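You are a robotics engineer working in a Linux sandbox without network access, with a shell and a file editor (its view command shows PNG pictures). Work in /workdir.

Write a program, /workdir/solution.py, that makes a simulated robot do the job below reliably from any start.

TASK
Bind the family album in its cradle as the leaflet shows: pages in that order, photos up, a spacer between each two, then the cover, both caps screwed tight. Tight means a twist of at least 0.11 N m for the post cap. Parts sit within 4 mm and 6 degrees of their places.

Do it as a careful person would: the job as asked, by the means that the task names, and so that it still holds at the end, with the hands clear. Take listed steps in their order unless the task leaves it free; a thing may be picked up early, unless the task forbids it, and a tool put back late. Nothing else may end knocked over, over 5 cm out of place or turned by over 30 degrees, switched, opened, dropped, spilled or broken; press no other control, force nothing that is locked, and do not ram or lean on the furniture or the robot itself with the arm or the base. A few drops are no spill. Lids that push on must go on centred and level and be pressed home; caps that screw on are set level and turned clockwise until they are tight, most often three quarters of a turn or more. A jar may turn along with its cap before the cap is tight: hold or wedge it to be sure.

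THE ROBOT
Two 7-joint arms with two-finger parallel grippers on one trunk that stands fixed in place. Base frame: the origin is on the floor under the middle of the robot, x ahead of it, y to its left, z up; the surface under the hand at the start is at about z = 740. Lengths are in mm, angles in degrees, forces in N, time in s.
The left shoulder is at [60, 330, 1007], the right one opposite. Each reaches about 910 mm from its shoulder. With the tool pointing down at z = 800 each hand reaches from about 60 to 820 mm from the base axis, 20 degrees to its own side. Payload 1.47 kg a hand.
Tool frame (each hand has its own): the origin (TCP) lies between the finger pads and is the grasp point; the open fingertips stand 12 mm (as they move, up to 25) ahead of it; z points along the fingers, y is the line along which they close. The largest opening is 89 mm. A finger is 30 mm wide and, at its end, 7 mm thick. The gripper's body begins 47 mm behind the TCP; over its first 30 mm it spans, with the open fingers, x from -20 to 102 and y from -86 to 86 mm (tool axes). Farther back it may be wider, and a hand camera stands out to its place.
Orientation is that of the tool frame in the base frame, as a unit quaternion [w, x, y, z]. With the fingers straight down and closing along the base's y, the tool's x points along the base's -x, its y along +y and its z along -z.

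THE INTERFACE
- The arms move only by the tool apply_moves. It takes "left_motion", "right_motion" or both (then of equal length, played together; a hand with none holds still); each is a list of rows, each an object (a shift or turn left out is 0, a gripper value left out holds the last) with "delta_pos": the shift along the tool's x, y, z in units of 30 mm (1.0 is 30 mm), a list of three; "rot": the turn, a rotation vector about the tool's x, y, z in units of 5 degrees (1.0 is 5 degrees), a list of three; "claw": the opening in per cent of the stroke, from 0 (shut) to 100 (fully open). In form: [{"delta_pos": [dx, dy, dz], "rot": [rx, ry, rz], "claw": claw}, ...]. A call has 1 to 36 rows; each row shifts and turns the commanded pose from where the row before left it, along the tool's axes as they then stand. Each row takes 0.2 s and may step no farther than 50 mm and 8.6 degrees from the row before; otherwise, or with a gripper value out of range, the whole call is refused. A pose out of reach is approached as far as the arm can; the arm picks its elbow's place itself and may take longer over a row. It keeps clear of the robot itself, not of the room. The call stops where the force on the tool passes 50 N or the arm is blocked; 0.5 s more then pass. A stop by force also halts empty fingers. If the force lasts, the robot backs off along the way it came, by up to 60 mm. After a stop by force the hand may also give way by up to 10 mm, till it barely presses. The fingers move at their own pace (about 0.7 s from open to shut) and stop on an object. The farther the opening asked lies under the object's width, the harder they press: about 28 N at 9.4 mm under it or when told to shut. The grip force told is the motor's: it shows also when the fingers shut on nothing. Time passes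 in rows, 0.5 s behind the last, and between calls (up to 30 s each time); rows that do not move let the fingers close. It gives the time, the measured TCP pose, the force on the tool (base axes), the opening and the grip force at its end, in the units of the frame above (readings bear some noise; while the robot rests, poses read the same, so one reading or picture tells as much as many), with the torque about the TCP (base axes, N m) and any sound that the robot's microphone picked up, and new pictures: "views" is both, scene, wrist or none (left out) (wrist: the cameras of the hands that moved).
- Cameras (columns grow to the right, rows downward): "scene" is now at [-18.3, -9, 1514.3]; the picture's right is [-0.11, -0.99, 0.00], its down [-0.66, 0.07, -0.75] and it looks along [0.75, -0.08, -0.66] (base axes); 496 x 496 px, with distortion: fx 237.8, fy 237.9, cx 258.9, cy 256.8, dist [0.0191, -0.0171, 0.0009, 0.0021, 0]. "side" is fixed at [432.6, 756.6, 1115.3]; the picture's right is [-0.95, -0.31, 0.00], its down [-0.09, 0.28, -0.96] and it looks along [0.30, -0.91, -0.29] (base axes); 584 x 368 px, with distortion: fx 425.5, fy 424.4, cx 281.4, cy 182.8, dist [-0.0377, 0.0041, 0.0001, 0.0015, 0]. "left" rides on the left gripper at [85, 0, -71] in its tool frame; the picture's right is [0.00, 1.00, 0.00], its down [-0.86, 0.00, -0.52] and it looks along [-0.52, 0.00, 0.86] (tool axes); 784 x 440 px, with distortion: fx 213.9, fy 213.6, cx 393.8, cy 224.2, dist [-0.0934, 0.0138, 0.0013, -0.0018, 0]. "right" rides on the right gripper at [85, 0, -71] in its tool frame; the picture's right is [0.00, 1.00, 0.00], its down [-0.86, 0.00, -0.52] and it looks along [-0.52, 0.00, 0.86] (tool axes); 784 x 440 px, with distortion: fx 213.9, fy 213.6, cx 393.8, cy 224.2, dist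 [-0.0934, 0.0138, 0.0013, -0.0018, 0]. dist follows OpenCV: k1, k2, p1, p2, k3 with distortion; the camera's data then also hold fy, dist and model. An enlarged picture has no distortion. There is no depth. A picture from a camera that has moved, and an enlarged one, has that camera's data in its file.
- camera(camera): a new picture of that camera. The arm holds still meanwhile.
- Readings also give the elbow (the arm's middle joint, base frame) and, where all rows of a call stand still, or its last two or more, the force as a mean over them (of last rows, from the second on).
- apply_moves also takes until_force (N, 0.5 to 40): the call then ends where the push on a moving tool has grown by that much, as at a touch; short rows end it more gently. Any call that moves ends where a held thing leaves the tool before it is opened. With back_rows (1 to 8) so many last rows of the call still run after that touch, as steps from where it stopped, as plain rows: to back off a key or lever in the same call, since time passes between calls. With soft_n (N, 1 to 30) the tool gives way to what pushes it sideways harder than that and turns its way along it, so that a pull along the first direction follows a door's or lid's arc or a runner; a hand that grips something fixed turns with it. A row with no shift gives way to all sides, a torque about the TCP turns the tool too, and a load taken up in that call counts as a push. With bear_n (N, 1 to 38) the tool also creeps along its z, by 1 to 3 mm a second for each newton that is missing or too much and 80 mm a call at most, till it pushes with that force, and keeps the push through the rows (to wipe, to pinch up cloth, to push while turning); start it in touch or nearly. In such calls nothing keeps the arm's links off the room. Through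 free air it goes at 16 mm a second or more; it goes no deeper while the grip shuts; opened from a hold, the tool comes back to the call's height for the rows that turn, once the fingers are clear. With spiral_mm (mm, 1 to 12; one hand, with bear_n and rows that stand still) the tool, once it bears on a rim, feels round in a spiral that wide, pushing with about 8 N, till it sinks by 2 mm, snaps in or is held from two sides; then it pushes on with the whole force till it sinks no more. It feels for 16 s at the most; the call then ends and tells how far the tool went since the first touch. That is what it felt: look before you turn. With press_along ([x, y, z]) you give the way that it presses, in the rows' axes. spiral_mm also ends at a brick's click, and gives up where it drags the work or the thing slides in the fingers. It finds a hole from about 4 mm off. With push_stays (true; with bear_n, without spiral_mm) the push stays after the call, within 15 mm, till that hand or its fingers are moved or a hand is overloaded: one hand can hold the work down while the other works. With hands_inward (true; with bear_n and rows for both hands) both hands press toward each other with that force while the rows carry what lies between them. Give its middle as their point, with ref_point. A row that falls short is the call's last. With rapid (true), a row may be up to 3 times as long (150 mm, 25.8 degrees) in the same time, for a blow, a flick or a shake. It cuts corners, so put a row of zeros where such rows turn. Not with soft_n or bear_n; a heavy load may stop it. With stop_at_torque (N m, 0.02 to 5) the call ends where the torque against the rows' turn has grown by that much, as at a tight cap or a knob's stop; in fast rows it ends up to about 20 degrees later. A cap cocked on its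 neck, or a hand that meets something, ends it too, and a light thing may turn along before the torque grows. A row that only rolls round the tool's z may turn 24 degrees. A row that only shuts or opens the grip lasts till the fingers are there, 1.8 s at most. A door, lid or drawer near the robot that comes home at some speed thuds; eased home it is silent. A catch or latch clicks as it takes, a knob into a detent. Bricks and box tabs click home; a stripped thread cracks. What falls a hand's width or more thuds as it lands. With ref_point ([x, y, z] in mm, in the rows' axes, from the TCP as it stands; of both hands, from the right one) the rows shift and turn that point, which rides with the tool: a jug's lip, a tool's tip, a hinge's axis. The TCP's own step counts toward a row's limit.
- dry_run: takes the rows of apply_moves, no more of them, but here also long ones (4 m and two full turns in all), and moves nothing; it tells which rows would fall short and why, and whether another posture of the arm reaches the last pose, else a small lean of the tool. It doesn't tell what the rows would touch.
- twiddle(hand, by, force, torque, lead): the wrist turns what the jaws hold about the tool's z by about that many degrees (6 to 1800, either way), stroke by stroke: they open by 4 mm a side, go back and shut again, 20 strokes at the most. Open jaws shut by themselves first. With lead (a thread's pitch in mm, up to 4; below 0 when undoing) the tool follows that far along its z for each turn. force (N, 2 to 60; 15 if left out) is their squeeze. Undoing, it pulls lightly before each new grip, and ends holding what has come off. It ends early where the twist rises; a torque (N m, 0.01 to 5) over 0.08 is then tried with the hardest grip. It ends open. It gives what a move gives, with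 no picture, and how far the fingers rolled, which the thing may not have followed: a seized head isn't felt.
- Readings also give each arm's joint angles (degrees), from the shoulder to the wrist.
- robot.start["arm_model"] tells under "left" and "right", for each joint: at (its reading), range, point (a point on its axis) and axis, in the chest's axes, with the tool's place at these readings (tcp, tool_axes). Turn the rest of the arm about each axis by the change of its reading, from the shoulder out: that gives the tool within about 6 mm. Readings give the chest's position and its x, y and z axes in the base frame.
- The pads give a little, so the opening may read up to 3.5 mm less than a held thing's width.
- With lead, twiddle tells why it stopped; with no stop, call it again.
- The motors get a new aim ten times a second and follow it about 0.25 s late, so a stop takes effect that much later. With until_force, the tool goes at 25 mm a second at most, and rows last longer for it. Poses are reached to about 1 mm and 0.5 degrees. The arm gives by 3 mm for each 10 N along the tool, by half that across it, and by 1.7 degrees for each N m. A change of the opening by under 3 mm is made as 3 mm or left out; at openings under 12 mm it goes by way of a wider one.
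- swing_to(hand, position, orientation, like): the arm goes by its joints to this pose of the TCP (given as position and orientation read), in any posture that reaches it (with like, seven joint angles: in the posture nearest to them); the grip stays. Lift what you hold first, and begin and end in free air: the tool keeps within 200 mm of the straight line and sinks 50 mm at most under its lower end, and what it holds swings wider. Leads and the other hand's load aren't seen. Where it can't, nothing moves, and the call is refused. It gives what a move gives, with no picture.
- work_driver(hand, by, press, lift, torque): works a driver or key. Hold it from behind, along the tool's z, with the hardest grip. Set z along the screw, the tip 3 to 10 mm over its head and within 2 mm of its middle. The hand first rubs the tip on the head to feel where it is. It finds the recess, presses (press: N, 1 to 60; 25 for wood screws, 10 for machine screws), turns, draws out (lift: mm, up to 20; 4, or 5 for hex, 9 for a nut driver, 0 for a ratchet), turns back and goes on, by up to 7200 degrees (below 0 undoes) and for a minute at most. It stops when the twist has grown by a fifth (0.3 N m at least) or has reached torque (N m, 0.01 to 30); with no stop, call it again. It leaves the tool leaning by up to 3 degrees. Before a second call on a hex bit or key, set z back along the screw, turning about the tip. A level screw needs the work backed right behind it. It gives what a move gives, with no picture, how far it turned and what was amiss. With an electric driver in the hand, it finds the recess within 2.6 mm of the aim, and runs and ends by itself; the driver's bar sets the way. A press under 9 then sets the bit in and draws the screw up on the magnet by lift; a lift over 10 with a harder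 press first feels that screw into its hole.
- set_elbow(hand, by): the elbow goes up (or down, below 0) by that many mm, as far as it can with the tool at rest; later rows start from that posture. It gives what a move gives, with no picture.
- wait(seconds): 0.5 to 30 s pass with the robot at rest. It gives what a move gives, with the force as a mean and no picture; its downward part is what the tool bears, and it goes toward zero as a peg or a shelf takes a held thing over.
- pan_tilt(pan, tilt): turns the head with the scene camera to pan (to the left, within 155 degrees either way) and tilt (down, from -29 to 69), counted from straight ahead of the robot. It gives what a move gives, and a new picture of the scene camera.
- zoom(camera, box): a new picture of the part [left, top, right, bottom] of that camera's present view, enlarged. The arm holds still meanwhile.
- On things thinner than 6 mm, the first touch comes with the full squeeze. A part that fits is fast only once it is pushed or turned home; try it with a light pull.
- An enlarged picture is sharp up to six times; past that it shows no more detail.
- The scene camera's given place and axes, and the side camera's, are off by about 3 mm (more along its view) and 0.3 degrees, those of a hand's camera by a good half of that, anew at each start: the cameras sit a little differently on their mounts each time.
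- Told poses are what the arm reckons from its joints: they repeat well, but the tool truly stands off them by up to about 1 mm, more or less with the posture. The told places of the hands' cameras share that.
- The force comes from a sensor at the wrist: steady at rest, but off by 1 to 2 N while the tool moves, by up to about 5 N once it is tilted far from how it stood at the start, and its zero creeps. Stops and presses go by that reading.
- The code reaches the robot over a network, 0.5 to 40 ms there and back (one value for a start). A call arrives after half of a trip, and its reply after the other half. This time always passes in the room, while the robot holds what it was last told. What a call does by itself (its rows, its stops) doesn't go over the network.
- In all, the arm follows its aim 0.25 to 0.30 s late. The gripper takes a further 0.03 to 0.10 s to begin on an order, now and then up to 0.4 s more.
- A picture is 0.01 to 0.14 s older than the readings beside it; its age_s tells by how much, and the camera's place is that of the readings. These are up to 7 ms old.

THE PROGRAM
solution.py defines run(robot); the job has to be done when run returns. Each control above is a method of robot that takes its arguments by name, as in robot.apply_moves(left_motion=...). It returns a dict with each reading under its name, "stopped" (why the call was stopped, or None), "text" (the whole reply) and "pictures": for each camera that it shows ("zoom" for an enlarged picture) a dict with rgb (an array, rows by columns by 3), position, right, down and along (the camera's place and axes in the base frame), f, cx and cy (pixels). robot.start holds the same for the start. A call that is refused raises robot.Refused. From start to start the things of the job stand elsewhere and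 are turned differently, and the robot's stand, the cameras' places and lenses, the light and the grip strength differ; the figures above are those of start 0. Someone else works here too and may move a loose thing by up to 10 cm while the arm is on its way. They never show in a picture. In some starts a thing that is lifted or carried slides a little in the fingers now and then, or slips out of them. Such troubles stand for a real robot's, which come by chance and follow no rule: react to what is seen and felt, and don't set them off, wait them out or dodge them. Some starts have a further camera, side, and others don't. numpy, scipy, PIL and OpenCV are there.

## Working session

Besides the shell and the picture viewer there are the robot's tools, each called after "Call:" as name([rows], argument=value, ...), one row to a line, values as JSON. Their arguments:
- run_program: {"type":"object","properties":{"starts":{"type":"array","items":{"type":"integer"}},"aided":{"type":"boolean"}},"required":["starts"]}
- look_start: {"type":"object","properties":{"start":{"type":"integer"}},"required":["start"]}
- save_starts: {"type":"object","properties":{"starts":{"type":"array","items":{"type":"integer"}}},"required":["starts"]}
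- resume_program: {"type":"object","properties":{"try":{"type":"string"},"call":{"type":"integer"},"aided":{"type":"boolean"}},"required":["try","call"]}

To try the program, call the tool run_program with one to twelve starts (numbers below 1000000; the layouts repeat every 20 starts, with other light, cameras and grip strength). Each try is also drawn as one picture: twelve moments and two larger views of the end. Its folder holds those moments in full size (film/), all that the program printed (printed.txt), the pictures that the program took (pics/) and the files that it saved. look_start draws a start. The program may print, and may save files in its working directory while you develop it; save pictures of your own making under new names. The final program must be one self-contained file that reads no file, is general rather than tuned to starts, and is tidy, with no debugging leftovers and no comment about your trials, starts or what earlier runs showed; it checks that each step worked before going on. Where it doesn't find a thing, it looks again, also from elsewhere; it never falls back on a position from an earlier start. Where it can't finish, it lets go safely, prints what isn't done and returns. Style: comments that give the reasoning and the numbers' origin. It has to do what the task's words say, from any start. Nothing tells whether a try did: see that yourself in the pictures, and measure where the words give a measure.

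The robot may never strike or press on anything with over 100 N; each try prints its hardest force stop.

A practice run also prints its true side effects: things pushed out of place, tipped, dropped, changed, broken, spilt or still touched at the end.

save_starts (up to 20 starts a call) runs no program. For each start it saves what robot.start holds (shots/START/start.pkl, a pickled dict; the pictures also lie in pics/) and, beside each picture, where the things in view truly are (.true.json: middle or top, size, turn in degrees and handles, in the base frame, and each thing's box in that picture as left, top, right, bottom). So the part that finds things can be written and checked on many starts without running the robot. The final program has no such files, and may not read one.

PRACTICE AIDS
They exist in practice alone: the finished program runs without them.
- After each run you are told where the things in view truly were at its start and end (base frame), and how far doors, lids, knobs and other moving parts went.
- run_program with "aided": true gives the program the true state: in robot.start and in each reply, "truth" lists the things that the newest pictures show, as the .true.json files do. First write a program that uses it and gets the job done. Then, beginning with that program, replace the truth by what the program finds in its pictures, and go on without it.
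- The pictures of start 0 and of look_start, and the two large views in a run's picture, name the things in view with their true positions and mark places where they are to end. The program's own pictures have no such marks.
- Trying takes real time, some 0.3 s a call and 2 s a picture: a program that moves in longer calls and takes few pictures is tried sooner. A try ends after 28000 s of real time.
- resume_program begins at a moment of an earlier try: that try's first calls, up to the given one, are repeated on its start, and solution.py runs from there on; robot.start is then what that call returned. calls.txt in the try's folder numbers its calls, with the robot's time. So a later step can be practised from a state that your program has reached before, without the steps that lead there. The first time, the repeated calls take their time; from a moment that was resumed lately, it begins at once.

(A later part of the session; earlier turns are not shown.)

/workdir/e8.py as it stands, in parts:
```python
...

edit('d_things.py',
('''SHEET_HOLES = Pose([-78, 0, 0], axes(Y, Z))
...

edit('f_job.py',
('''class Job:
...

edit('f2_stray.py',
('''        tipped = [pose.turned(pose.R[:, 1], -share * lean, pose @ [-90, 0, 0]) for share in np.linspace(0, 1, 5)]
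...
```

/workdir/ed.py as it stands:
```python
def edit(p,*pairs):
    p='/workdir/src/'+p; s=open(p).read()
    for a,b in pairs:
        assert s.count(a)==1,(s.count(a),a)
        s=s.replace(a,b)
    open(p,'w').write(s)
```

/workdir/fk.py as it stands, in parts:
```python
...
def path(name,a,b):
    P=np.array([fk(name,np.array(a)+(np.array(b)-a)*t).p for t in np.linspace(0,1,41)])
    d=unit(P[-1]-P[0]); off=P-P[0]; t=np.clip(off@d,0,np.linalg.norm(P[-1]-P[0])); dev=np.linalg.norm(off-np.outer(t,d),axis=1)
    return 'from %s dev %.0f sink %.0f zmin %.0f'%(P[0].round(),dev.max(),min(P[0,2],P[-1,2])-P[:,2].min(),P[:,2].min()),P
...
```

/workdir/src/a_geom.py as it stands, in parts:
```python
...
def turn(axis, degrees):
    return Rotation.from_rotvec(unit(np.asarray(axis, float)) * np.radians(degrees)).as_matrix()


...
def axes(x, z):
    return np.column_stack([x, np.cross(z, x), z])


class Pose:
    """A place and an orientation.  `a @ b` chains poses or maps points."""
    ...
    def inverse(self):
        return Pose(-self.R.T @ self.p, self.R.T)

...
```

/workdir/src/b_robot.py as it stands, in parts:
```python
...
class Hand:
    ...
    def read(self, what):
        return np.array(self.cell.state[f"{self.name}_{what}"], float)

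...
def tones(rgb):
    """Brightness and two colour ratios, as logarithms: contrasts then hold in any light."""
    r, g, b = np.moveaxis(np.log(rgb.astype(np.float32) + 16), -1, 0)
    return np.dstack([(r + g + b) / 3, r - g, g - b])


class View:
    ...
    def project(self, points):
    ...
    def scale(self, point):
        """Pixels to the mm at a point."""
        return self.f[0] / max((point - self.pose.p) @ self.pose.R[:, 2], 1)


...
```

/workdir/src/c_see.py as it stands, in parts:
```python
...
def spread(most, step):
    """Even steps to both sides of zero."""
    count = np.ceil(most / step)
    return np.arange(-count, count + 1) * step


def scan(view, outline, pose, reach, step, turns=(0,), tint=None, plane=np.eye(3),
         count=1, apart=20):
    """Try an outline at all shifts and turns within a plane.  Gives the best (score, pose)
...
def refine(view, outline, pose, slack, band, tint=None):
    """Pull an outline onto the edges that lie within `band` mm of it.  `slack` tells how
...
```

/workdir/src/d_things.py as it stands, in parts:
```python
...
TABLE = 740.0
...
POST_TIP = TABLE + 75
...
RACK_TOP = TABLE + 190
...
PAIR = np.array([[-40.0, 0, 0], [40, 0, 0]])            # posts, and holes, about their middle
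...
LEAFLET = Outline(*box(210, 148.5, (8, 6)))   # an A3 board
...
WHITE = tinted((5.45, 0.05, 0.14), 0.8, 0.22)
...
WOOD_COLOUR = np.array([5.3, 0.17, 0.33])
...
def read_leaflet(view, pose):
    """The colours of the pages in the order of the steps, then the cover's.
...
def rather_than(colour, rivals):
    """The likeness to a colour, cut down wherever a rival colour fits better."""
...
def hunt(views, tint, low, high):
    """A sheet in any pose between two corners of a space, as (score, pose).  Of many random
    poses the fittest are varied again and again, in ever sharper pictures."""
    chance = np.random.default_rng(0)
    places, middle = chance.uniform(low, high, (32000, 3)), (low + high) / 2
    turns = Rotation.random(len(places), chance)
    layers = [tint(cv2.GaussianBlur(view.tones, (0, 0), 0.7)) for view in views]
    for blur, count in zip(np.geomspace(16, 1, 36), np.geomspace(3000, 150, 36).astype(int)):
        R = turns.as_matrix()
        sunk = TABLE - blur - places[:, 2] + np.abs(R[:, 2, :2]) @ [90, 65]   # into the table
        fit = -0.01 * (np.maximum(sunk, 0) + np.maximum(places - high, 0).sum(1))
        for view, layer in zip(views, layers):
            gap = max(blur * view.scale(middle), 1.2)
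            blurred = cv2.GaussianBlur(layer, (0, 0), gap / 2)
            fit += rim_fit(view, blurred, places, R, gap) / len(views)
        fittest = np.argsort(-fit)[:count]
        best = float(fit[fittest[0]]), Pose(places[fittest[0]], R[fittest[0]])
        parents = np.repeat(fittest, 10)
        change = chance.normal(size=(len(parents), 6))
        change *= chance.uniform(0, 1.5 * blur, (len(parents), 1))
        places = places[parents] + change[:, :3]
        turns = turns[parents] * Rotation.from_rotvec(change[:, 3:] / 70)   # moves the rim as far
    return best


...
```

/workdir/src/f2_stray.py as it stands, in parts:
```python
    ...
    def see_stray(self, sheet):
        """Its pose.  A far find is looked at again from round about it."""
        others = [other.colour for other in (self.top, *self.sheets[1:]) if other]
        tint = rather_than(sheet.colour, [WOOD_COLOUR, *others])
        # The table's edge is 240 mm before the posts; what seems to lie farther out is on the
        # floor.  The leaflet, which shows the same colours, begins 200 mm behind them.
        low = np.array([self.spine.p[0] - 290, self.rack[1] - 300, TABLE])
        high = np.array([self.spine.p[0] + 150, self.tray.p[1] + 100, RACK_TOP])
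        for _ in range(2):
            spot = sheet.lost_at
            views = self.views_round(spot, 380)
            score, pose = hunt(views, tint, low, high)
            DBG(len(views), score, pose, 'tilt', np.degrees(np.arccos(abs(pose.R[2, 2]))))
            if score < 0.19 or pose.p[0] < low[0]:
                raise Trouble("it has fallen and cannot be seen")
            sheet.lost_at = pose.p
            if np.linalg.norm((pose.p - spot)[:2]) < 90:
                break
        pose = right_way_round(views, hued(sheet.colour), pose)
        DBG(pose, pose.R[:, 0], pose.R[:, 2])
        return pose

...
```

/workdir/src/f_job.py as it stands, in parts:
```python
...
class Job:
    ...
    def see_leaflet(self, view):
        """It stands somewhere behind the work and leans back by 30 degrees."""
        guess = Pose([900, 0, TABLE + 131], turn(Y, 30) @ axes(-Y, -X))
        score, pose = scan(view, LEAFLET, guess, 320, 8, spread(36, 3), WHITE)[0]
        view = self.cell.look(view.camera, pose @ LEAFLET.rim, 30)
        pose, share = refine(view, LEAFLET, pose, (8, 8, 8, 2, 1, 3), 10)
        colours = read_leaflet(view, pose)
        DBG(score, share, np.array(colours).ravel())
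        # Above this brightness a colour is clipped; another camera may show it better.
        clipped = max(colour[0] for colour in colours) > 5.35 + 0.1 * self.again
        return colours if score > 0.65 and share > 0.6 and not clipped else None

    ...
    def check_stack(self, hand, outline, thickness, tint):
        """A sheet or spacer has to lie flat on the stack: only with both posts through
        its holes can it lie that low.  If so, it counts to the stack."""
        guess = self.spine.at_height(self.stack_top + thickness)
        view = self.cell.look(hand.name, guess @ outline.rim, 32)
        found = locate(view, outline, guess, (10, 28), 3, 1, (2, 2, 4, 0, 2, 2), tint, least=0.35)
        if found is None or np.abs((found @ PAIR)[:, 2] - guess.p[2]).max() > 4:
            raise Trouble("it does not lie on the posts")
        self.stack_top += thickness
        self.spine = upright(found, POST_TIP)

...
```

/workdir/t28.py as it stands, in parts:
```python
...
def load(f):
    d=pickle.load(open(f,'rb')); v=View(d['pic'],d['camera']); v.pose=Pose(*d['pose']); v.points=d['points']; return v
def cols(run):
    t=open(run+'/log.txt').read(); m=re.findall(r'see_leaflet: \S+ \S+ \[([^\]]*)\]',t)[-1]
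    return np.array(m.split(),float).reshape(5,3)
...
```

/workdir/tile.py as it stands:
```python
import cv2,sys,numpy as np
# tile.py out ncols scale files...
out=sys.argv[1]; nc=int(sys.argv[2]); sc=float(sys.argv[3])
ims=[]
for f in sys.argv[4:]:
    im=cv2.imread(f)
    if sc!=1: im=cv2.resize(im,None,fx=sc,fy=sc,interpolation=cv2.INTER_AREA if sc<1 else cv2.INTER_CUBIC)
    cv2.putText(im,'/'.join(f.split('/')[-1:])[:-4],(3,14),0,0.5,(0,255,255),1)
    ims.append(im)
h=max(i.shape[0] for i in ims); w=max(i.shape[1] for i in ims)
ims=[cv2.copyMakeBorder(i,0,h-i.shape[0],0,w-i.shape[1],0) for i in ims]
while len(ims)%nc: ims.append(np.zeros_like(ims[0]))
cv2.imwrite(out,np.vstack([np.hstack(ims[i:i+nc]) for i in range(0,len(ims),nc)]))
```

```bash
cd /workdir; python tile.py v/a.jpg 2 0.9 runs/102_start543/002_see_leaflet.jpg runs/102_start543/018_check_stack.jpg runs/102_start543/019_check_stack.jpg runs/102_start543/017*.jpg; grep -E "^   #1[0-9] " runs/102_start543/log.txt | cut -c1-170; cat src/c_see.py
```

```text
   #10 locate: calibrate 0.84 0.94 p[560.44 112.75 787.37] r[0.  0.  0.2] moved p[ 0.47  2.88 -0.63] r[0.  0.  0.2]
   #10 calibrate: [560.31 111.24 788.    -1.29  -0.91  -0.98] [0.26]
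   #12 see_rack: [(0.76, np.float64(0.02)), (0.89, np.float64(0.01)), (0.86, np.float64(0.0)), (0.68, np.float64(0.02)), (0.78, np.float64(0.04))]
   #13 reach_into_rack: 0.71 1.00 [ 501.2  -163.56  927.88] 4.47 [0.02 0.14 0.2  0.31] page 1
   #14 locate: pass_sheet 0.43 0.83 p[ 515.25  -40.36 1027.33] r[-70.9 -66.8 -66.6] moved p[-7.73 -5.16 -0.  ] r[-0.  -0.   3.4]
   #15 find_posts: 0.79 0.95 p[560.3  198.57 815.71] r[0.  0.  0.2]
   #16 locate: see_holes 0.54 0.96 p[560.92 199.39 835.57] r[-9.   0.1  0.9] moved p[0.62 0.35 2.62] r[-0.  -0.   0.5]
   #16 see_holes: 1.00 p[0.59 0.35 3.09] r[-0.  -0.   0.5]
   #17 locate: see_holes 0.57 0.96 p[559.63 198.26 821.55] r[-9.   0.1  0.2] moved p[-0.17  0.24 -0.5 ] r[ 0.   0.  -0.1]
   #17 see_holes: 1.00 p[-0.24  0.32 -0.64] r[-0.   0.   0.1]
   #17 line_up: 0.75
   #17 thread: [ 0.01  0.01 -0.02] False
   #18 locate: check_stack 0.49 0.98 p[558.7  193.22 794.91] r[ 0.  -2.5  0.7] moved p[-1.62 -5.35  4.91] r[ 0.  -2.5  0.5]
   #18 attempt: TROUBLE page 1 it does not lie on the posts
   #19 locate: check_stack 0.49 0.95 p[558.59 193.17 794.78] r[ 0.  -2.7  0.8] moved p[-1.73 -5.4   4.78] r[ 0.  -2.7  0.6]
   #19 attempt: TROUBLE page 1 it does not lie on the posts


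# ---------------------------------------------------------------- outlines in pictures

class Outline:
    """Points on the rim of a flat face (z = 0), their outward directions, and the
    thickness of what lies under the face.  `shade` weighs brightness against colour:
    it is low for things whose glints and lit walls would draw false rims."""

    def __init__(self, *parts, thickness=0.0, shade=1.0):
        self.rim, self.out = (np.vstack(column) for column in zip(*parts))
        self.thickness, self.shade = thickness, shade

    def silhouette(self, view, pose):
        """Where a wall faces the camera, its foot stands out instead of the rim."""
        eye = pose.inverse() @ view.pose.p
        facing = ((eye - self.rim) * self.out).sum(1) > 0
        return self.rim - self.thickness * np.outer(facing == (eye[2] > 0), Z)


def edge(start, end, count):
    """A straight rim with the inside on its left."""
    start, end = np.array([*start, 0.0]), np.array([*end, 0.0])
    share = (np.arange(count)[:, None] + 0.5) / count
    return start + share * (end - start), np.tile(np.cross(unit(end - start), Z), (count, 1))


def box(x, y, counts):
    """The rim of an oblong with these half sides."""
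    corners = [(-x, -y), (x, -y), (x, y), (-x, y), (-x, -y)]
    return [edge(corners[i], corners[i + 1], counts[i % 2]) for i in range(4)]


def ring(x, y, radius, count):
    """A round rim; a radius below zero makes it a hole's."""
    out = np.array([level(a) for a in np.arange(count) * 360 / count])
    return np.array([x, y, 0]) + radius * out, out


def spread(most, step):
    """Even steps to both sides of zero."""
    count = np.ceil(most / step)
    return np.arange(-count, count + 1) * step


def scan(view, outline, pose, reach, step, turns=(0,), tint=None, plane=np.eye(3),
         count=1, apart=20):
    """Try an outline at all shifts and turns within a plane.  Gives the best (score, pose)
    pairs; the score, 0 to 1, is the contrast across the rim where the inside has the tint.

    A step of a fifth in the tones counts half.  So a thing in plain view scores over 0.5,
    and callers ask for less where part of the rim is hidden or lies on its own colour."""
    scale = view.scale(pose.p)
    image = cv2.GaussianBlur(view.tones, (0, 0), max(0.6, 0.3 * step * scale))
    likeness = np.ones(image.shape[:2]) if tint is None else tint(image)
    image = np.dstack([image, likeness]).astype(np.float32)
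    lens = np.array([[view.f[0], 0, view.centre[0]], [0, view.f[1], view.centre[1]], [0, 0, 1]])
    half = np.ceil(np.ones(2) * reach / step).astype(int)
    first = -step * plane[:, :2] @ half
    weights = np.array([[outline.shade ** 2, 1.0, 1, 0]])

    def seen(point):
        """The picture at this point of the outline, for every shift."""
        grid = np.column_stack([step * plane[:, :2], point + first - view.pose.p])
        return cv2.warpPerspective(image, lens @ view.pose.R.T @ grid, tuple(2 * half + 1),
                                   flags=cv2.INTER_LINEAR | cv2.WARP_INVERSE_MAP,
                                   borderMode=cv2.BORDER_REPLICATE)

    scores = np.zeros((len(turns), *(2 * half[::-1] + 1)), np.float32)
    for k, angle in enumerate(turns):
        turned = pose.turned(plane[:, 2], angle)
        rim, out = turned @ outline.silhouette(view, turned), outline.out @ turned.R.T
        across = unit(np.cross(rim - view.pose.p, np.cross(turned.R[:, 2], out)))
        across *= np.sign((across * out).sum(1, keepdims=True)) * max(step, 1.5 / scale)
        for inner, outer in zip(rim - across, rim + across):
            inside = seen(inner)
            contrast = cv2.transform((inside - seen(outer)) ** 2, weights)
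            scores[k] += inside[..., 3] * contrast / (contrast + 0.04) / len(rim)
    best, found = scores.max(0), []
    rows, columns = np.indices(best.shape)
    for _ in range(count):
        row, column = np.unravel_index(np.argmax(best), best.shape)
        turned = pose.turned(plane[:, 2], turns[np.argmax(scores[:, row, column])])
        found.append((float(best[row, column]),
                      turned.shifted(first + step * plane[:, :2] @ [column, row])))
        best[np.hypot(rows - row, columns - column) * step < apart] = 0
    return found


def refine(view, outline, pose, slack, band, tint=None):
    """Pull an outline onto the edges that lie within `band` mm of it.  `slack` tells how
    far it may go along and about its own axes (mm, degrees; 0 fixes).  Gives the pose
    and the share of the rim that has an edge."""
    image = cv2.GaussianBlur(view.tones, (0, 0), 0.8)
    scale = view.scale(pose.p)
    slack, amount = np.array(slack, float), np.zeros(6)

    def placed(amount):
        x = amount * slack
        return pose @ Pose(x[:3], Rotation.from_rotvec(x[3:], degrees=True).as_matrix())

    for window in np.geomspace(max(band * scale, 2), 1.5, 8):
        now = placed(amount)
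        rim = outline.silhouette(view, now)
        pixels = view.project(now @ rim)
        along, out = (view.project(now @ (rim + 0.1 * way)) - pixels
                      for way in (np.cross(Z, outline.out), outline.out))
        normal = unit(along[:, ::-1] * [1, -1])
        normal *= np.sign((normal * out).sum(1, keepdims=True))
        offsets = np.arange(-2 * window - 3, 2 * window + 3, 0.25)
        line = (pixels[:, None] + offsets[:, None] * normal[:, None]).astype(np.float32)
        profile = cv2.remap(image, line, None, cv2.INTER_CUBIC, borderMode=cv2.BORDER_REPLICATE)
        change = profile[:, 12:-8] - profile[:, 8:-12]   # over one pixel
        slope = np.linalg.norm(change * [outline.shade, 1, 1], axis=2)
        offsets = offsets[10:-10]
        peak = (slope >= np.roll(slope, 1, 1)) & (slope >= np.roll(slope, -1, 1))
        peak[:, [0, -1]] = False
        # Faint edges count little; so do far ones, and those with another colour inside.
        merit = peak * slope / (slope + 0.03) * np.exp(-0.5 * (offsets / window) ** 2)
        likeness = 1 if tint is None else 0.2 + 0.8 * tint(profile[:, :-20])
        best = np.argmax(merit * likeness, axis=1)
        miss, weight = offsets[best], (merit * likeness).max(1) ** 2
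        # One least-squares step; going the whole slack costs as much as missing by a pixel.
        moves = np.column_stack([
            ((view.project(placed(amount + 1e-3 * e) @ rim) - pixels) * normal).sum(1) / 1e-3
            for e in np.eye(6)])
        amount += np.linalg.solve(moves.T @ (weight[:, None] * moves) + np.eye(6),
                                  moves.T @ (weight * miss) - amount)
    return placed(amount), float((merit.max(1) > 0.3).mean())
```

View /workdir/v/a.jpg

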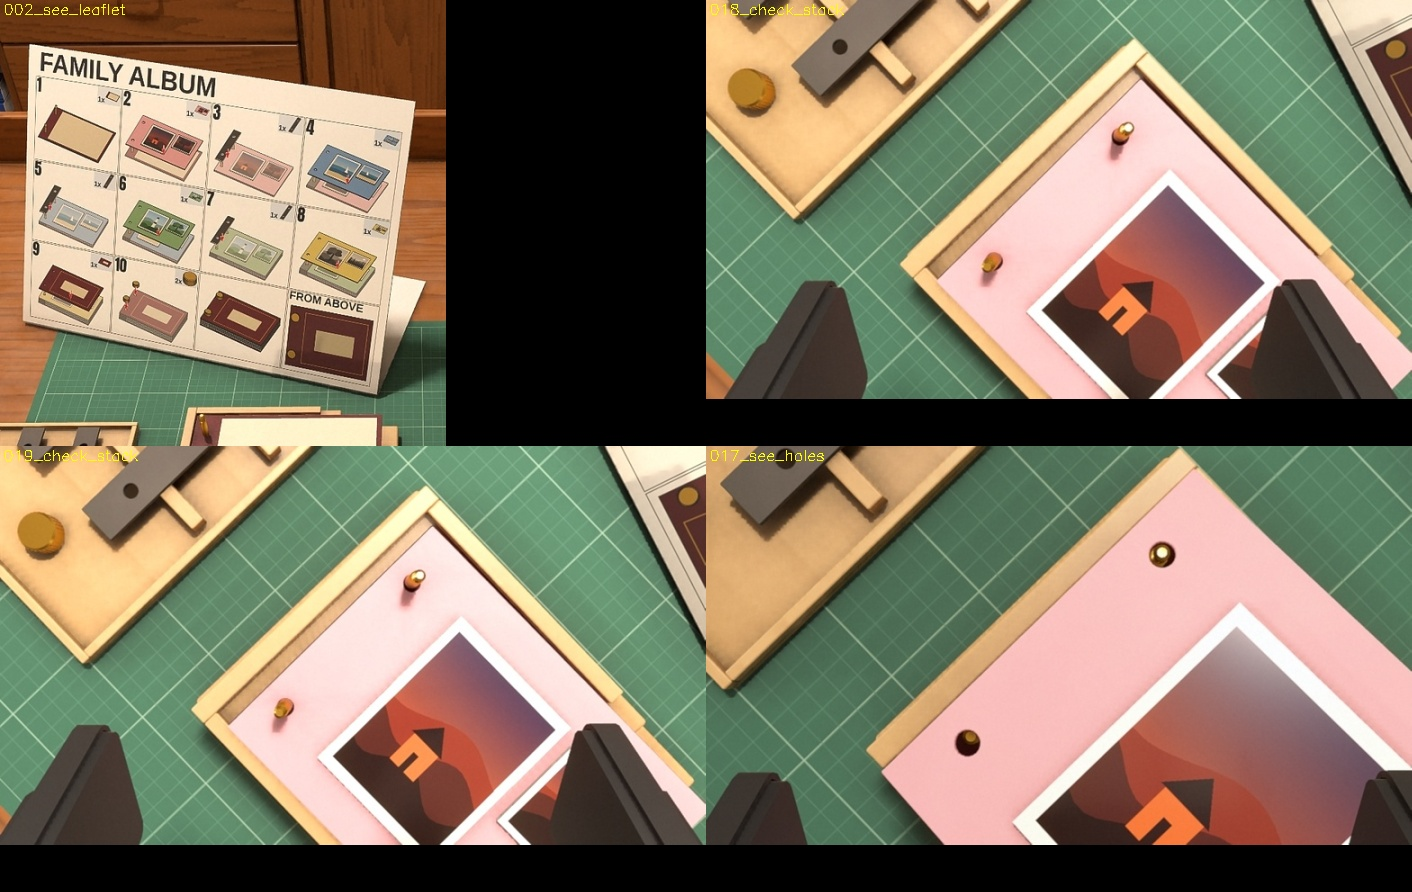

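```bash
cd /workdir; cat > t32.py <<'EOF'
exec(open('t28.py').read().split("if __name__")[0])
import collections
D=collections.defaultdict(list); L=[]
for run in sorted(glob.glob('runs/0[6-9]*_*')+glob.glob('runs/1*_*')):
    try: t=open(run+'/log.txt').read()
    except: continue
    for m in re.finditer(r'#(\d+) locate: check_stack (\S+) (\S+) p\[([^\]]*)\] r\[([^\]]*)\] moved p\[([^\]]*)\] r\[([^\]]*)\]',t):
        p=np.array(m[4].split(),float); mv=np.array(m[6].split(),float); r=np.array(m[7].split(),float)
        z=round(p[2]-mv[2]); e=abs(mv[2])+abs(np.radians(r[1]))*40
        D[z].append((round(e,1),round(mv[2],1),float(m[2]),run[5:]))
    m=re.findall(r'see_leaflet: (\S+) (\S+) \[([^\]]*)\]',t)
    if m:
        c=np.array(m[-1][2].split(),float).reshape(5,3); L.append((round(c[0,0]-c[3,0],2),round(c[1,0]-c[3,0],2),round(c[2,0]-c[3,0],2),run[5:]))
for z in sorted(D):
    a=sorted(D[z]); print(z,len(a),'med',np.median([x[0] for x in a]),np.median([x[1] for x in a]),[(float(x[0]),x[2],x[3]) for x in a[-5:]])
L.sort(); print(len(L),L[:6],L[len(L)//2])
v=load('runs/102_start543/002_see_leaflet.pkl')
v1=load('runs/102_start543/001_overviews.pkl')
guess = Pose([900, 0, TABLE + 131], turn(Y, 30) @ axes(-Y, -X))
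score, pose = scan(v1, LEAFLET, guess, 320, 8, spread(36, 3), WHITE)[0]
pose, share = refine(v, LEAFLET, pose, (8, 8, 8, 2, 1, 3), 10)
print(pose.p,Rotation.from_matrix(pose.R).as_rotvec(degrees=True))
im=cv2.resize(v.rgb,None,fx=2,fy=2,interpolation=cv2.INTER_CUBIC).copy()
margin = np.linspace([-70, 85, 0], [-79, 64, 0], 9)
margin = np.vstack([margin + dx * X for dx in (-2, 0, 2)])
pages = [margin + [203 * column, -86 * row, 0] for row in (0, 1) for column in (0, 1)]
for P in pages+[LEAFLET.rim]:
    for q in v.project(pose@P): cv2.circle(im,tuple(int(x) for x in (q*2+0.5)),1,(0,255,255),-1)
cv2.imwrite('v/a.png',im[:,:,::-1])
EOF
python t32.py
```

```text
790 73 med 2.4 1.9 [(2.9, 0.8, '092_start439'), (3.0, 0.76, '093_start445'), (3.0, 0.76, '101_start530'), (6.7, 0.49, '102_start543'), (6.7, 0.49, '102_start543')]
793 65 med 1.5 1.2 [(2.5, 0.73, '092_start439'), (2.7, 0.77, '092_start437'), (2.7, 0.79, '094_start462'), (2.8, 0.72, '091_start427'), (2.8, 0.69, '094_start474')]
795 59 med 2.2 1.9 [(2.8, 0.78, '093_start443'), (2.9, 0.76, '096_start482'), (2.9, 0.77, '102_start531'), (3.0, 0.83, '091_start423'), (3.0, 0.75, '101_start530')]
798 52 med 1.25 1.0 [(2.5, 0.73, '093_start447'), (2.6, 0.7, '092_start439'), (2.6, 0.67, '092_start433'), (2.8, 0.7, '091_start422'), (3.0, 0.72, '101_start521')]
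800 51 med 1.9 1.2 [(2.3, 0.76, '093_start444'), (2.4, 0.77, '092_start436'), (2.5, 0.72, '096_start482'), (2.5, 0.64, '092_start437'), (2.8, 0.71, '101_start530')]
803 50 med 1.1 0.7 [(1.8, 0.74, '096_start482'), (2.2, 0.71, '092_start433'), (2.4, 0.65, '092_start435'), (2.5, 0.7, '096_start490'), (2.7, 0.72, '093_start442')]
805 44 med 1.9 1.3 [(2.3, 0.7, '092_start437'), (2.3, 0.67, '091_start431'), (2.4, 0.64, '102_start521'), (2.5, 0.65, '101_start530'), (2.7, 0.68, '096_start486')]
808 39 med 0.9 0.0 [(1.6, 0.79, '092_start440'), (1.8, 0.74, '093_start450'), (1.9, 0.68, '096_start480'), (1.9, 0.77, '101_start530'), (2.2, 0.81, '093_start442')]
88 [(np.float64(-0.39), np.float64(-0.07), np.float64(-0.14), '102_start543'), (np.float64(0.01), np.float64(-0.1), np.float64(-0.22), '097_start503'), (np.float64(0.04), np.float64(-0.06), np.float64(-0.22), '101_start522'), (np.float64(0.05), np.float64(-0.1), np.float64(-0.19), '101_start523'), (np.float64(0.05), np.float64(-0.07), np.float64(-0.15), '097_start505'), (np.float64(0.06), np.float64(-0.11), np.float64(-0.17), '095_start463')] (np.float64(0.1), np.float64(-0.07), np.float64(-0.15), '097_start501')
[814.15 214.93 878.31] [ 36.69 -55.18 -97.65]
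```

View /workdir/v/a.png

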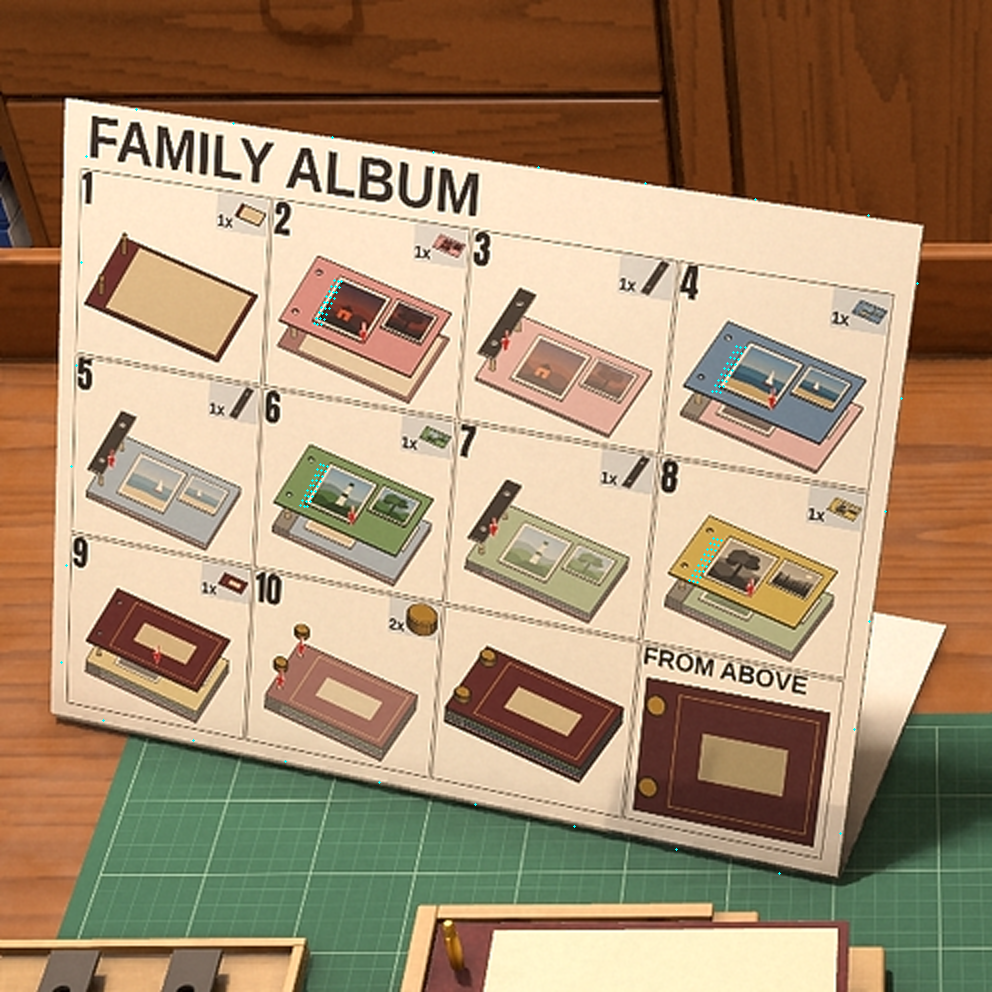

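```bash
cd /workdir; cat > t33.py <<'EOF'
exec(open('t28.py').read().split("if __name__")[0])
import multiprocessing as mp, os
def one(f):
    run=os.path.dirname(f); n=int(os.path.basename(f)[:3])
    v=load(f); P=v.points
    # recover the first scan's pose from the rim points asked for
    A=LEAFLET.rim; R,_=Rotation.align_vectors(P-P.mean(0),A-A.mean(0)); pose=Pose(P.mean(0)-R.as_matrix()@A.mean(0),R.as_matrix())
    old,s0=refine(v, LEAFLET, pose, (8, 8, 8, 2, 1, 3), 10)
    sc,p=scan(v,LEAFLET,pose,24,2,spread(4,0.5),WHITE)[0]
    new,s1=refine(v, LEAFLET, p, (8, 8, 8, 2, 1, 3), 3)
    pts=np.array([[-74,75,0],[129,75,0],[-74,-11,0],[129,-11,0]],float)
    d=np.linalg.norm(v.project(old@pts)-v.project(new@pts),axis=1).max()/v.scale(new.p)
    c0,c1=np.array(read_leaflet(v,old)),np.array(read_leaflet(v,new))
    return round(float(d),1),run[5:],v.camera,round(sc,2),round(s0,2),round(s1,2),np.abs(c0-c1).max().round(2),(c1[:3,0]-c1[3,0]).round(2),(pose.inverse()@p.p).round()
if __name__=='__main__':
    cv2.setNumThreads(1)
    fs=sorted(glob.glob('runs/*/*_see_leaflet.pkl'))
    seen={}
    for f in fs: seen[f.split('_start')[1]]=f
    with mp.Pool(2) as P: R=sorted(P.map(one,list(seen.values())),key=lambda r:r[0])
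    print(len(R)); 
    for r in R[-10:]: print(r)
    print('score',np.percentile([r[3] for r in R],[0,5,50]),'share',np.percentile([r[5] for r in R],[0,5,50]))
    A=np.array([r[7] for r in R]); print(A.min(0),np.median(A,0),A.max(0)); print(np.abs([r[8] for r in R]).max(0))
EOF
time python t33.py
```

```text
185
(10.1, '093_start443', 'scene', 0.61, 0.93, 0.96, np.float32(0.12), array([ 0.08, -0.1 , -0.17], dtype=float32), array([-10.,   3.,  -5.]))
(10.3, '095_start471', 'scene', 0.61, 0.89, 0.82, np.float32(0.15), array([ 0.09, -0.12, -0.17], dtype=float32), array([-13.,   5.,  -9.]))
(10.6, '047_start301', 'scene', 0.64, 1.0, 0.82, np.float32(0.14), array([ 0.08, -0.11, -0.16], dtype=float32), array([-5.,  5., -9.]))
(10.7, '047_start308', 'scene', 0.67, 0.93, 0.82, np.float32(0.12), array([ 0.07, -0.07, -0.18], dtype=float32), array([ 5., -3.,  4.]))
(10.7, '055_start1094', 'scene', 0.45, 1.0, 0.82, np.float32(0.17), array([ 0.07, -0.11, -0.19], dtype=float32), array([-13.,   6., -10.]))
(10.8, '055_start1094', 'scene', 0.45, 1.0, 0.86, np.float32(0.17), array([ 0.06, -0.11, -0.19], dtype=float32), array([ -8.,   8., -15.]))
(10.8, '092_start440', 'scene', 0.59, 0.96, 0.82, np.float32(0.03), array([ 0.08, -0.09, -0.16], dtype=float32), array([-3., -3.,  4.]))
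(11.7, '095_start464', 'right', 0.61, 1.0, 0.82, np.float32(0.32), array([-0.01, -0.03, -0.12], dtype=float32), array([ 4., -3.,  4.]))
(12.9, '046_start226', 'scene', 0.64, 0.93, 1.0, np.float32(0.58), array([-0.45, -0.01, -0.14], dtype=float32), array([  3.,   7., -12.]))
(14.6, '102_start546', 'scene', 0.58, 0.89, 0.71, np.float32(0.68), array([-0.57, -0.05,  0.03], dtype=float32), array([  1.,  12., -20.]))
score [0.45 0.58 0.69] share [0.71 0.79 0.82]
[-0.63 -0.12 -0.26] [ 0.09 -0.07 -0.15] [0.14 0.07 0.03]
[13. 12. 20.]
real	0m5.565s
user	0m9.238s
sys	0m0.839s
```

```bash
cd /workdir; cat > t34.py <<'EOF'
exec(open('t28.py').read().split("if __name__")[0])
import os
def get(f):
    v=load(f); P=v.points
    A=LEAFLET.rim; R,_=Rotation.align_vectors(P-P.mean(0),A-A.mean(0)); pose=Pose(P.mean(0)-R.as_matrix()@A.mean(0),R.as_matrix())
    return v,refine(v, LEAFLET, pose, (8, 8, 8, 2, 1, 3), 10)[0]
seen={}
for f in sorted(glob.glob('runs/*/*_see_leaflet.pkl')): seen[f.split('_start')[1]]=f
V=[get(f) for f in seen.values()]; names=list(seen.values())
# rectified panels, averaged, and the shift of each against the mean
xs,ys=np.meshgrid(np.arange(-110,0,0.5),np.arange(115,30,-0.5))
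def rect(v,pose,col,row):
    pts=np.dstack([xs+203*col,ys-86*row,0*xs]); return cv2.remap(v.rgb,np.float32(v.project(pose@pts)),None,cv2.INTER_LINEAR).astype(np.float32)
out=[]
for row in (0,1):
  for col in (0,1):
    ims=[rect(v,p,col,row) for v,p in V]; m=np.median(ims,0)
    S=np.array([cv2.phaseCorrelate(m.mean(2),i.mean(2))[0] for i in ims])/2
    print(row,col,'dx',np.percentile(S[:,0],[0,1,5,50,95,99,100]).round(1),'dy',np.percentile(S[:,1],[0,1,5,50,95,99,100]).round(1))
    m=cv2.resize(m,None,fx=3,fy=3).astype(np.uint8)
    for x,y in ((-70,85),(-79,64)): cv2.circle(m,(int((x+110)*6),int((115-y)*6)),3,(0,255,255),-1)
    out.append(m)
cv2.imwrite('v/a.png',np.vstack([np.hstack(out[:2]),np.hstack(out[2:])])[:,:,::-1])
EOF
time python t34.py
```

```text
0 0 dx [-0.3 -0.3 -0.2  0.3  0.6  0.8  0.8] dy [-0.9 -0.6 -0.3  0.   0.4  0.7  0.8]
0 1 dx [-0.5 -0.4 -0.3  0.2  0.5  0.6  0.8] dy [-0.5 -0.5 -0.4  0.   0.4  0.5  0.6]
1 0 dx [-1.8 -0.3 -0.2  0.2  0.6  0.8  0.8] dy [-0.8 -0.6 -0.4  0.1  0.5  0.7  0.8]
1 1 dx [-0.3 -0.3 -0.2  0.2  0.5  0.7  0.8] dy [-0.6 -0.6 -0.5  0.   0.4  0.6  0.6]
real	0m6.459s
user	0m5.478s
sys	0m0.755s
```

View /workdir/v/a.png

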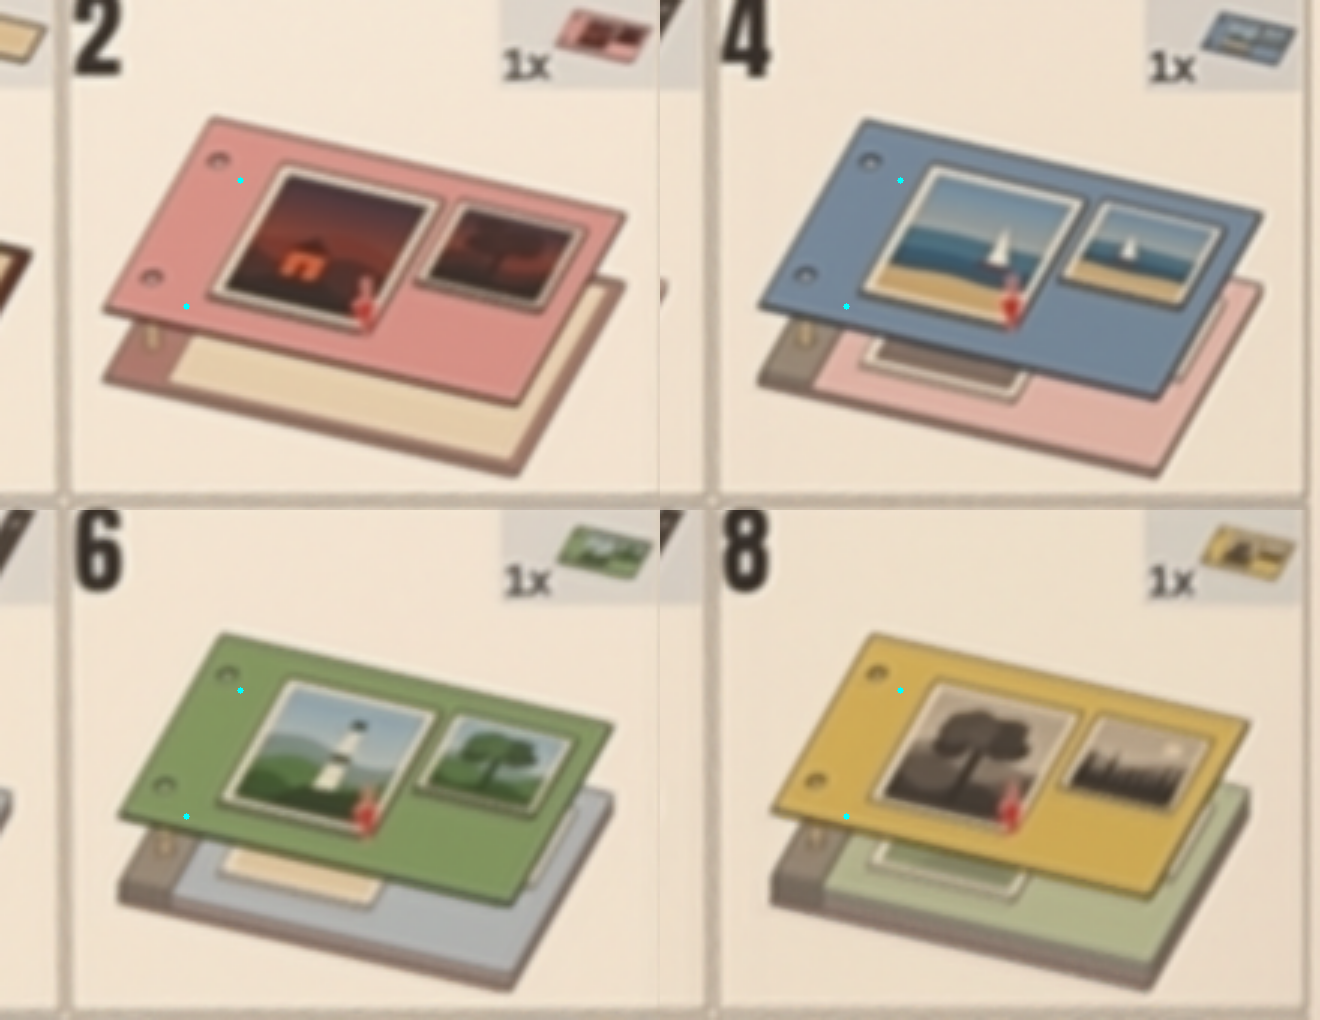

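```bash
cd /workdir; cat > t34.py <<'EOF'
exec(open('t28.py').read().split("if __name__")[0])
import os
def get(f,k):
    v=load(f); P=v.points
    A=LEAFLET.rim; R,_=Rotation.align_vectors(P-P.mean(0),A-A.mean(0)); pose=Pose(P.mean(0)-R.as_matrix()@A.mean(0),R.as_matrix())
    w=copy.copy(v)
    if k: w.tones=cv2.morphologyEx(v.tones,cv2.MORPH_CLOSE,np.ones((k,k))) if k<50 else tones(cv2.medianBlur(v.rgb,k-50))
    p,s=refine(w, LEAFLET, pose, (8, 8, 8, 2, 1, 3), 10)
    return v,p,s
seen={}
for f in sorted(glob.glob('runs/*/*_see_leaflet.pkl')): seen[f.split('_start')[1]]=f
names=list(seen.values())
xs,ys=np.meshgrid(np.arange(-110,0,0.5),np.arange(115,30,-0.5))
def rect(v,pose,col,row):
    pts=np.dstack([xs+203*col,ys-86*row,0*xs]); return cv2.remap(v.tones[...,0].copy(),np.float32(v.project(pose@pts)),None,cv2.INTER_LINEAR).astype(np.float32)
ref={}
for k in (0,5,9,59,63):
  V=[get(f,k) for f in names]; E=[]
  for row in (0,1):
    for col in (0,1):
        ims=[rect(v,p,col,row) for v,p,s in V]; m=ref.setdefault((row,col),np.median(ims,0))[30:-30,30:-30]
        E.append([np.array(cv2.minMaxLoc(cv2.matchTemplate(i,m,cv2.TM_CCOEFF_NORMED))[3])/2-15 for i in ims])
  E=np.array(E); e=np.abs(E).max((0,2)); o=np.argsort(-e)[:5]
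  print(k,'mean',E.mean((0,1)).round(1),np.percentile(e,[50,90,99,100]),'share',np.percentile([s for v,p,s in V],[0,5,50]),[(names[i][5:18],float(e[i])) for i in o])
EOF
time python t34.py
```

```text
0 mean [-0.1  0.1] [ 0.5   2.3   8.08 10.  ] share [0.79 0.89 1.  ] [('046_start226/', 10.0), ('047_start308/', 8.5), ('055_start1099', 8.0), ('045_start203/', 7.5), ('093_start443/', 7.5)]
5 mean [-0.2  0.3] [0.5  1.   2.08 2.5 ] share [0.89 0.94 1.  ] [('037_start205/', 2.5), ('097_start505/', 2.5), ('097_start507/', 2.0), ('029_start5/00', 2.0), ('047_start301/', 1.5)]
9 mean [-0.2  0.3] [0.5  1.3  2.08 2.5 ] share [0.86 0.96 1.  ] [('037_start205/', 2.5), ('097_start505/', 2.5), ('097_start507/', 2.0), ('029_start5/00', 2.0), ('047_start301/', 1.5)]
59 mean [-0.2  0.2] [0.5  1.   2.08 2.5 ] share [0.89 0.96 1.  ] [('037_start205/', 2.5), ('097_start505/', 2.5), ('056_start325/', 2.0), ('029_start5/00', 2.0), ('097_start507/', 2.0)]
63 mean [-0.2  0.2] [0.5  1.   2.08 2.5 ] share [0.86 0.93 1.  ] [('037_start205/', 2.5), ('097_start505/', 2.5), ('047_start301/', 2.0), ('029_start5/00', 2.0), ('091_start425/', 2.0)]
real	0m29.969s
user	0m28.216s
sys	0m1.336s
```

```bash
cd /workdir; cat > /tmp/e.py <<'EOF'
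from ed import edit
edit('f_job.py',
('''        pose, share = refine(view, LEAFLET, pose, (8, 8, 8, 2, 1, 3), 10)
''','''        blank = copy.copy(view)   # without the printed frame, which would pass for the rim
        blank.tones = tones(cv2.medianBlur(view.rgb, 9))
        pose, share = refine(blank, LEAFLET, pose, (8, 8, 8, 2, 1, 3), 10)
'''),
('''        if found is None or np.abs((found @ PAIR)[:, 2] - guess.p[2]).max() > 4:
''','''        leeway = max((POST_TIP - guess.p[2]) / 3, 4)   # heights are seen to some 3 mm
        if found is None or np.abs((found @ PAIR)[:, 2] - guess.p[2]).max() > leeway:
'''))
edit('d_things.py',
('''    chance = np.random.default_rng(0)
    places, middle = chance.uniform(low, high, (32000, 3)), (low + high) / 2
''','''    chance = np.random.default_rng(0)
    places, middle = chance.uniform(low, high, (30000, 3)), np.add(low, high) / 2
'''))
edit('f2_stray.py',
('''        # The table's edge is 240 mm before the posts; what seems to lie farther out is on the
        # floor.  The leaflet, which shows the same colours, begins 200 mm behind them.
        low = np.array([self.spine.p[0] - 290, self.rack[1] - 300, TABLE])
        high = np.array([self.spine.p[0] + 150, self.tray.p[1] + 100, RACK_TOP])
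''','''        # The table's edge is 240 mm before the posts; what seems to lie farther out is on the
        # floor.  The search stops short of leaflet and tray, which could pass for a sheet.
        near, far = self.spine.p[0] - 290, self.spine.p[0] + 150
        ys = np.linspace(self.rack[1] - 300, self.tray.p[1] - 140, 4)
        strips = [([near, a, TABLE], [far, b, RACK_TOP]) for a, b in zip(ys, ys[1:])]
'''),
('''            score, pose = hunt(views, tint, low, high)
''','''            score, pose = max((hunt(views, tint, *strip) for strip in strips), key=lambda f: f[0])
'''),
('''pose.p[0] < low[0]:''','''pose.p[0] < near:'''))
EOF
python /tmp/e.py
cat > t31.py <<'EOF'
exec(open('t30.py').read().split("def one(c)")[0])
cases=[c for c in cases if c[0][5:8] in('101',) or c[0][-3:] in ('444','448','450','474','472','447')]
for run,k,ns in (('runs/102_start531',3,(57,63,67,75,87,92,101,109)),('runs/102_start525',3,(56,61,66,71)),('runs/102_start543',0,(25,31,36,46))):
    for m in re.findall(r'#(\d+) see_stray: (\d+) (\S+) p\[([^\]]*)\] r\[([^\]]*)\] tilt',open(run+'/log.txt').read()):
        if int(m[0]) in ns: cases.append((run,k,m))
def one(c):
    run,k,m=c; n,cnt=int(m[0]),int(m[1]); C=cols(run); col=C[k]
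    t=open(run+'/log.txt').read()
    views=[load(run+'/%03d_views_round.pkl'%i) for i in range(n-cnt+1,n+1)]
    old=np.array(m[3].split(),float)
    tray=np.array(re.findall(r'see_tray: \S+ p\[([^\]]*)\]',t)[0].split(),float)
    sp=np.array(re.findall(r'calibrate: \[([^\]]*)\]',t)[-1].split(),float)[:3]
    rack=np.array(re.findall(r'reach_into_rack: \S+ \S+ \[([^\]]*)\]',t)[0].split(),float)
    out='%s #%d k%d old %s %s'%(run[5:],n,k,m[2],old.round())
    riv=[WOOD_COLOUR]+[C[j] for j in range(max(k-1,0),5) if j!=k]
    ys=np.linspace(rack[1]-300,tray[1]-140,4)
    for a,b in zip(ys,ys[1:]):
        sc,p=hunt(views,rather_than(col,riv),[sp[0]-290,a,TABLE],[sp[0]+150,b,RACK_TOP]); out+=' | %.2f %s'%(sc,p.p.round() if np.linalg.norm(p.p-old)>15 else '=')
    return out
if __name__=='__main__':
    cv2.setNumThreads(1)
    with mp.Pool(2) as P:
        for o in P.imap(one,cases): print(o,flush=True)
EOF
time python t31.py
```

```text
093_start444 #54 k3 old 0.10 [646. 284. 765.] | 0.03 [ 442. -314.  792.] | 0.07 [ 617. -195.  766.] | 0.08 [665.  31. 745.]
093_start447 #55 k3 old 0.27 [635. -77. 781.] | 0.05 [ 632. -242.  767.] | 0.31 = | 0.17 [671.  78. 750.]
093_start448 #32 k1 old 0.24 [ 601. -377.  829.] | 0.27 = | 0.27 = | 0.02 [778. 111. 775.]
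093_start450 #30 k1 old 0.27 [ 451. -233.  861.] | 0.13 [ 466. -302.  855.] | 0.30 = | 0.05 [479. -60. 792.]
094_start472 #18 k0 old 0.07 [823. 108. 779.] | 0.06 [ 334. -525.  844.] | 0.08 [712. -56. 843.] | 0.07 [709.   6. 868.]
094_start474 #31 k1 old 0.08 [ 575. -180.  839.] | 0.07 [ 526. -282.  781.] | 0.15 [ 510. -269.  859.] | 0.06 [234.  93. 868.]
101_start521 #62 k4 old 0.23 [820. -38. 778.] | 0.05 [ 627. -614.  778.] | 0.12 [ 709. -150.  832.] | 0.15 [ 709. -105.  822.]
101_start522 #17 k0 old 0.16 [723. -53. 749.] | 0.13 [ 635. -542.  801.] | 0.08 [ 632. -108.  852.] | 0.12 [219. 150. 745.]
101_start523 #19 k0 old 0.37 [ 509. -220.  840.] | 0.28 = | 0.38 = | 0.15 [558. 119. 788.]
101_start525 #56 k3 old 0.26 [564. 136. 762.] | 0.12 [ 495. -438.  788.] | 0.24 [ 500. -391.  788.] | 0.12 [619. -39. 757.]
101_start529 #31 k1 old 0.66 [395. -64. 771.] | 0.06 [ 130. -352.  796.] | 0.46 = | 0.67 =
101_start530 #63 k4 old 0.61 [487. -54. 785.] | 0.02 [ 711. -501.  760.] | 0.62 = | 0.62 =
101_start531 #66 k3 old 0.45 [637.  20. 793.] | 0.04 [ 420. -266.  742.] | 0.37 = | 0.48 =
101_start532 #31 k1 old 0.67 [422.  -3. 750.] | 0.03 [ 286. -391.  812.] | 0.30 [421. -43. 824.] | 0.68 =
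101_start534 #31 k1 old 0.30 [714. -64. 771.] | 0.05 [ 452. -417.  823.] | 0.32 = | 0.32 =
101_start535 #30 k1 old 0.49 [ 392. -230.  805.] | 0.10 [ 363. -348.  820.] | 0.50 = | 0.50 =
101_start536 #19 k0 old 0.42 [ 508. -341.  839.] | 0.13 [ 454. -397.  928.] | 0.44 = | 0.18 [560. -29. 787.]
102_start531 #57 k3 old 0.20 [519. 328. 763.] | 0.04 [ 466. -220.  834.] | 0.17 [ 479. -156.  752.] | 0.12 [523. 232. 804.]
102_start531 #63 k3 old 0.42 [637. -49. 805.] | 0.08 [ 655. -245.  772.] | 0.41 = | 0.41 =
102_start531 #67 k3 old 0.19 [517. 329. 762.] | 0.04 [ 477. -295.  744.] | 0.20 [ 479. -157.  743.] | 0.12 [506. 218. 820.]
102_start531 #75 k3 old 0.23 [516. 330. 764.] | 0.08 [ 469. -219.  898.] | 0.30 [628. -42. 782.] | 0.16 [467. 227. 828.]
102_start531 #87 k3 old 0.34 [401. -41. 771.] | 0.07 [ 248. -451.  905.] | 0.33 = | 0.33 =
102_start531 #92 k3 old 0.20 [517. 342. 763.] | 0.04 [ 467. -298.  746.] | 0.19 [399. -50. 767.] | 0.09 [519. 230. 803.]
102_start531 #101 k3 old 0.19 [399. -50. 768.] | 0.05 [ 420. -266.  741.] | 0.19 = | 0.11 [447. 130. 833.]
102_start531 #109 k3 old 0.15 [423. 311. 757.] | 0.04 [ 420. -266.  741.] | 0.18 [399. -49. 767.] | 0.11 [440. 127. 846.]
102_start525 #56 k3 old 0.20 [563. 132. 761.] | 0.12 [ 481. -437.  774.] | 0.22 [ 454. -399.  767.] | 0.16 [ 619. -124.  750.]
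102_start525 #61 k3 old 0.26 [623. 163. 751.] | 0.10 [ 464. -466.  770.] | 0.22 [ 599. -355.  759.] | 0.24 [620. -35. 754.]
102_start525 #66 k3 old 0.20 [617. -39. 747.] | 0.14 [ 461. -437.  780.] | 0.23 [ 456. -387.  774.] | 0.20 =
102_start525 #71 k3 old 0.16 [ 602. -352.  770.] | 0.05 [ 587. -437.  782.] | 0.16 = | 0.13 [617. -33. 763.]
102_start543 #25 k0 old 0.19 [594. 379. 752.] | 0.09 [ 435. -508.  761.] | 0.06 [ 388. -228.  832.] | 0.13 [556. 120. 797.]
102_start543 #31 k0 old 0.20 [548. 378. 759.] | 0.09 [ 464. -528.  746.] | 0.11 [ 693. -203.  904.] | 0.10 [556. 119. 797.]
102_start543 #36 k0 old 0.22 [594. 380. 757.] | 0.12 [ 381. -273.  791.] | 0.13 [ 397. -148.  844.] | 0.16 [558. 120. 794.]
102_start543 #46 k0 old 0.16 [437. 378. 759.] | 0.09 [ 463. -526.  746.] | 0.12 [ 698. -173.  899.] | 0.11 [555. 119. 797.]
real	5m7.019s
user	9m40.850s
sys	0m9.224s
```

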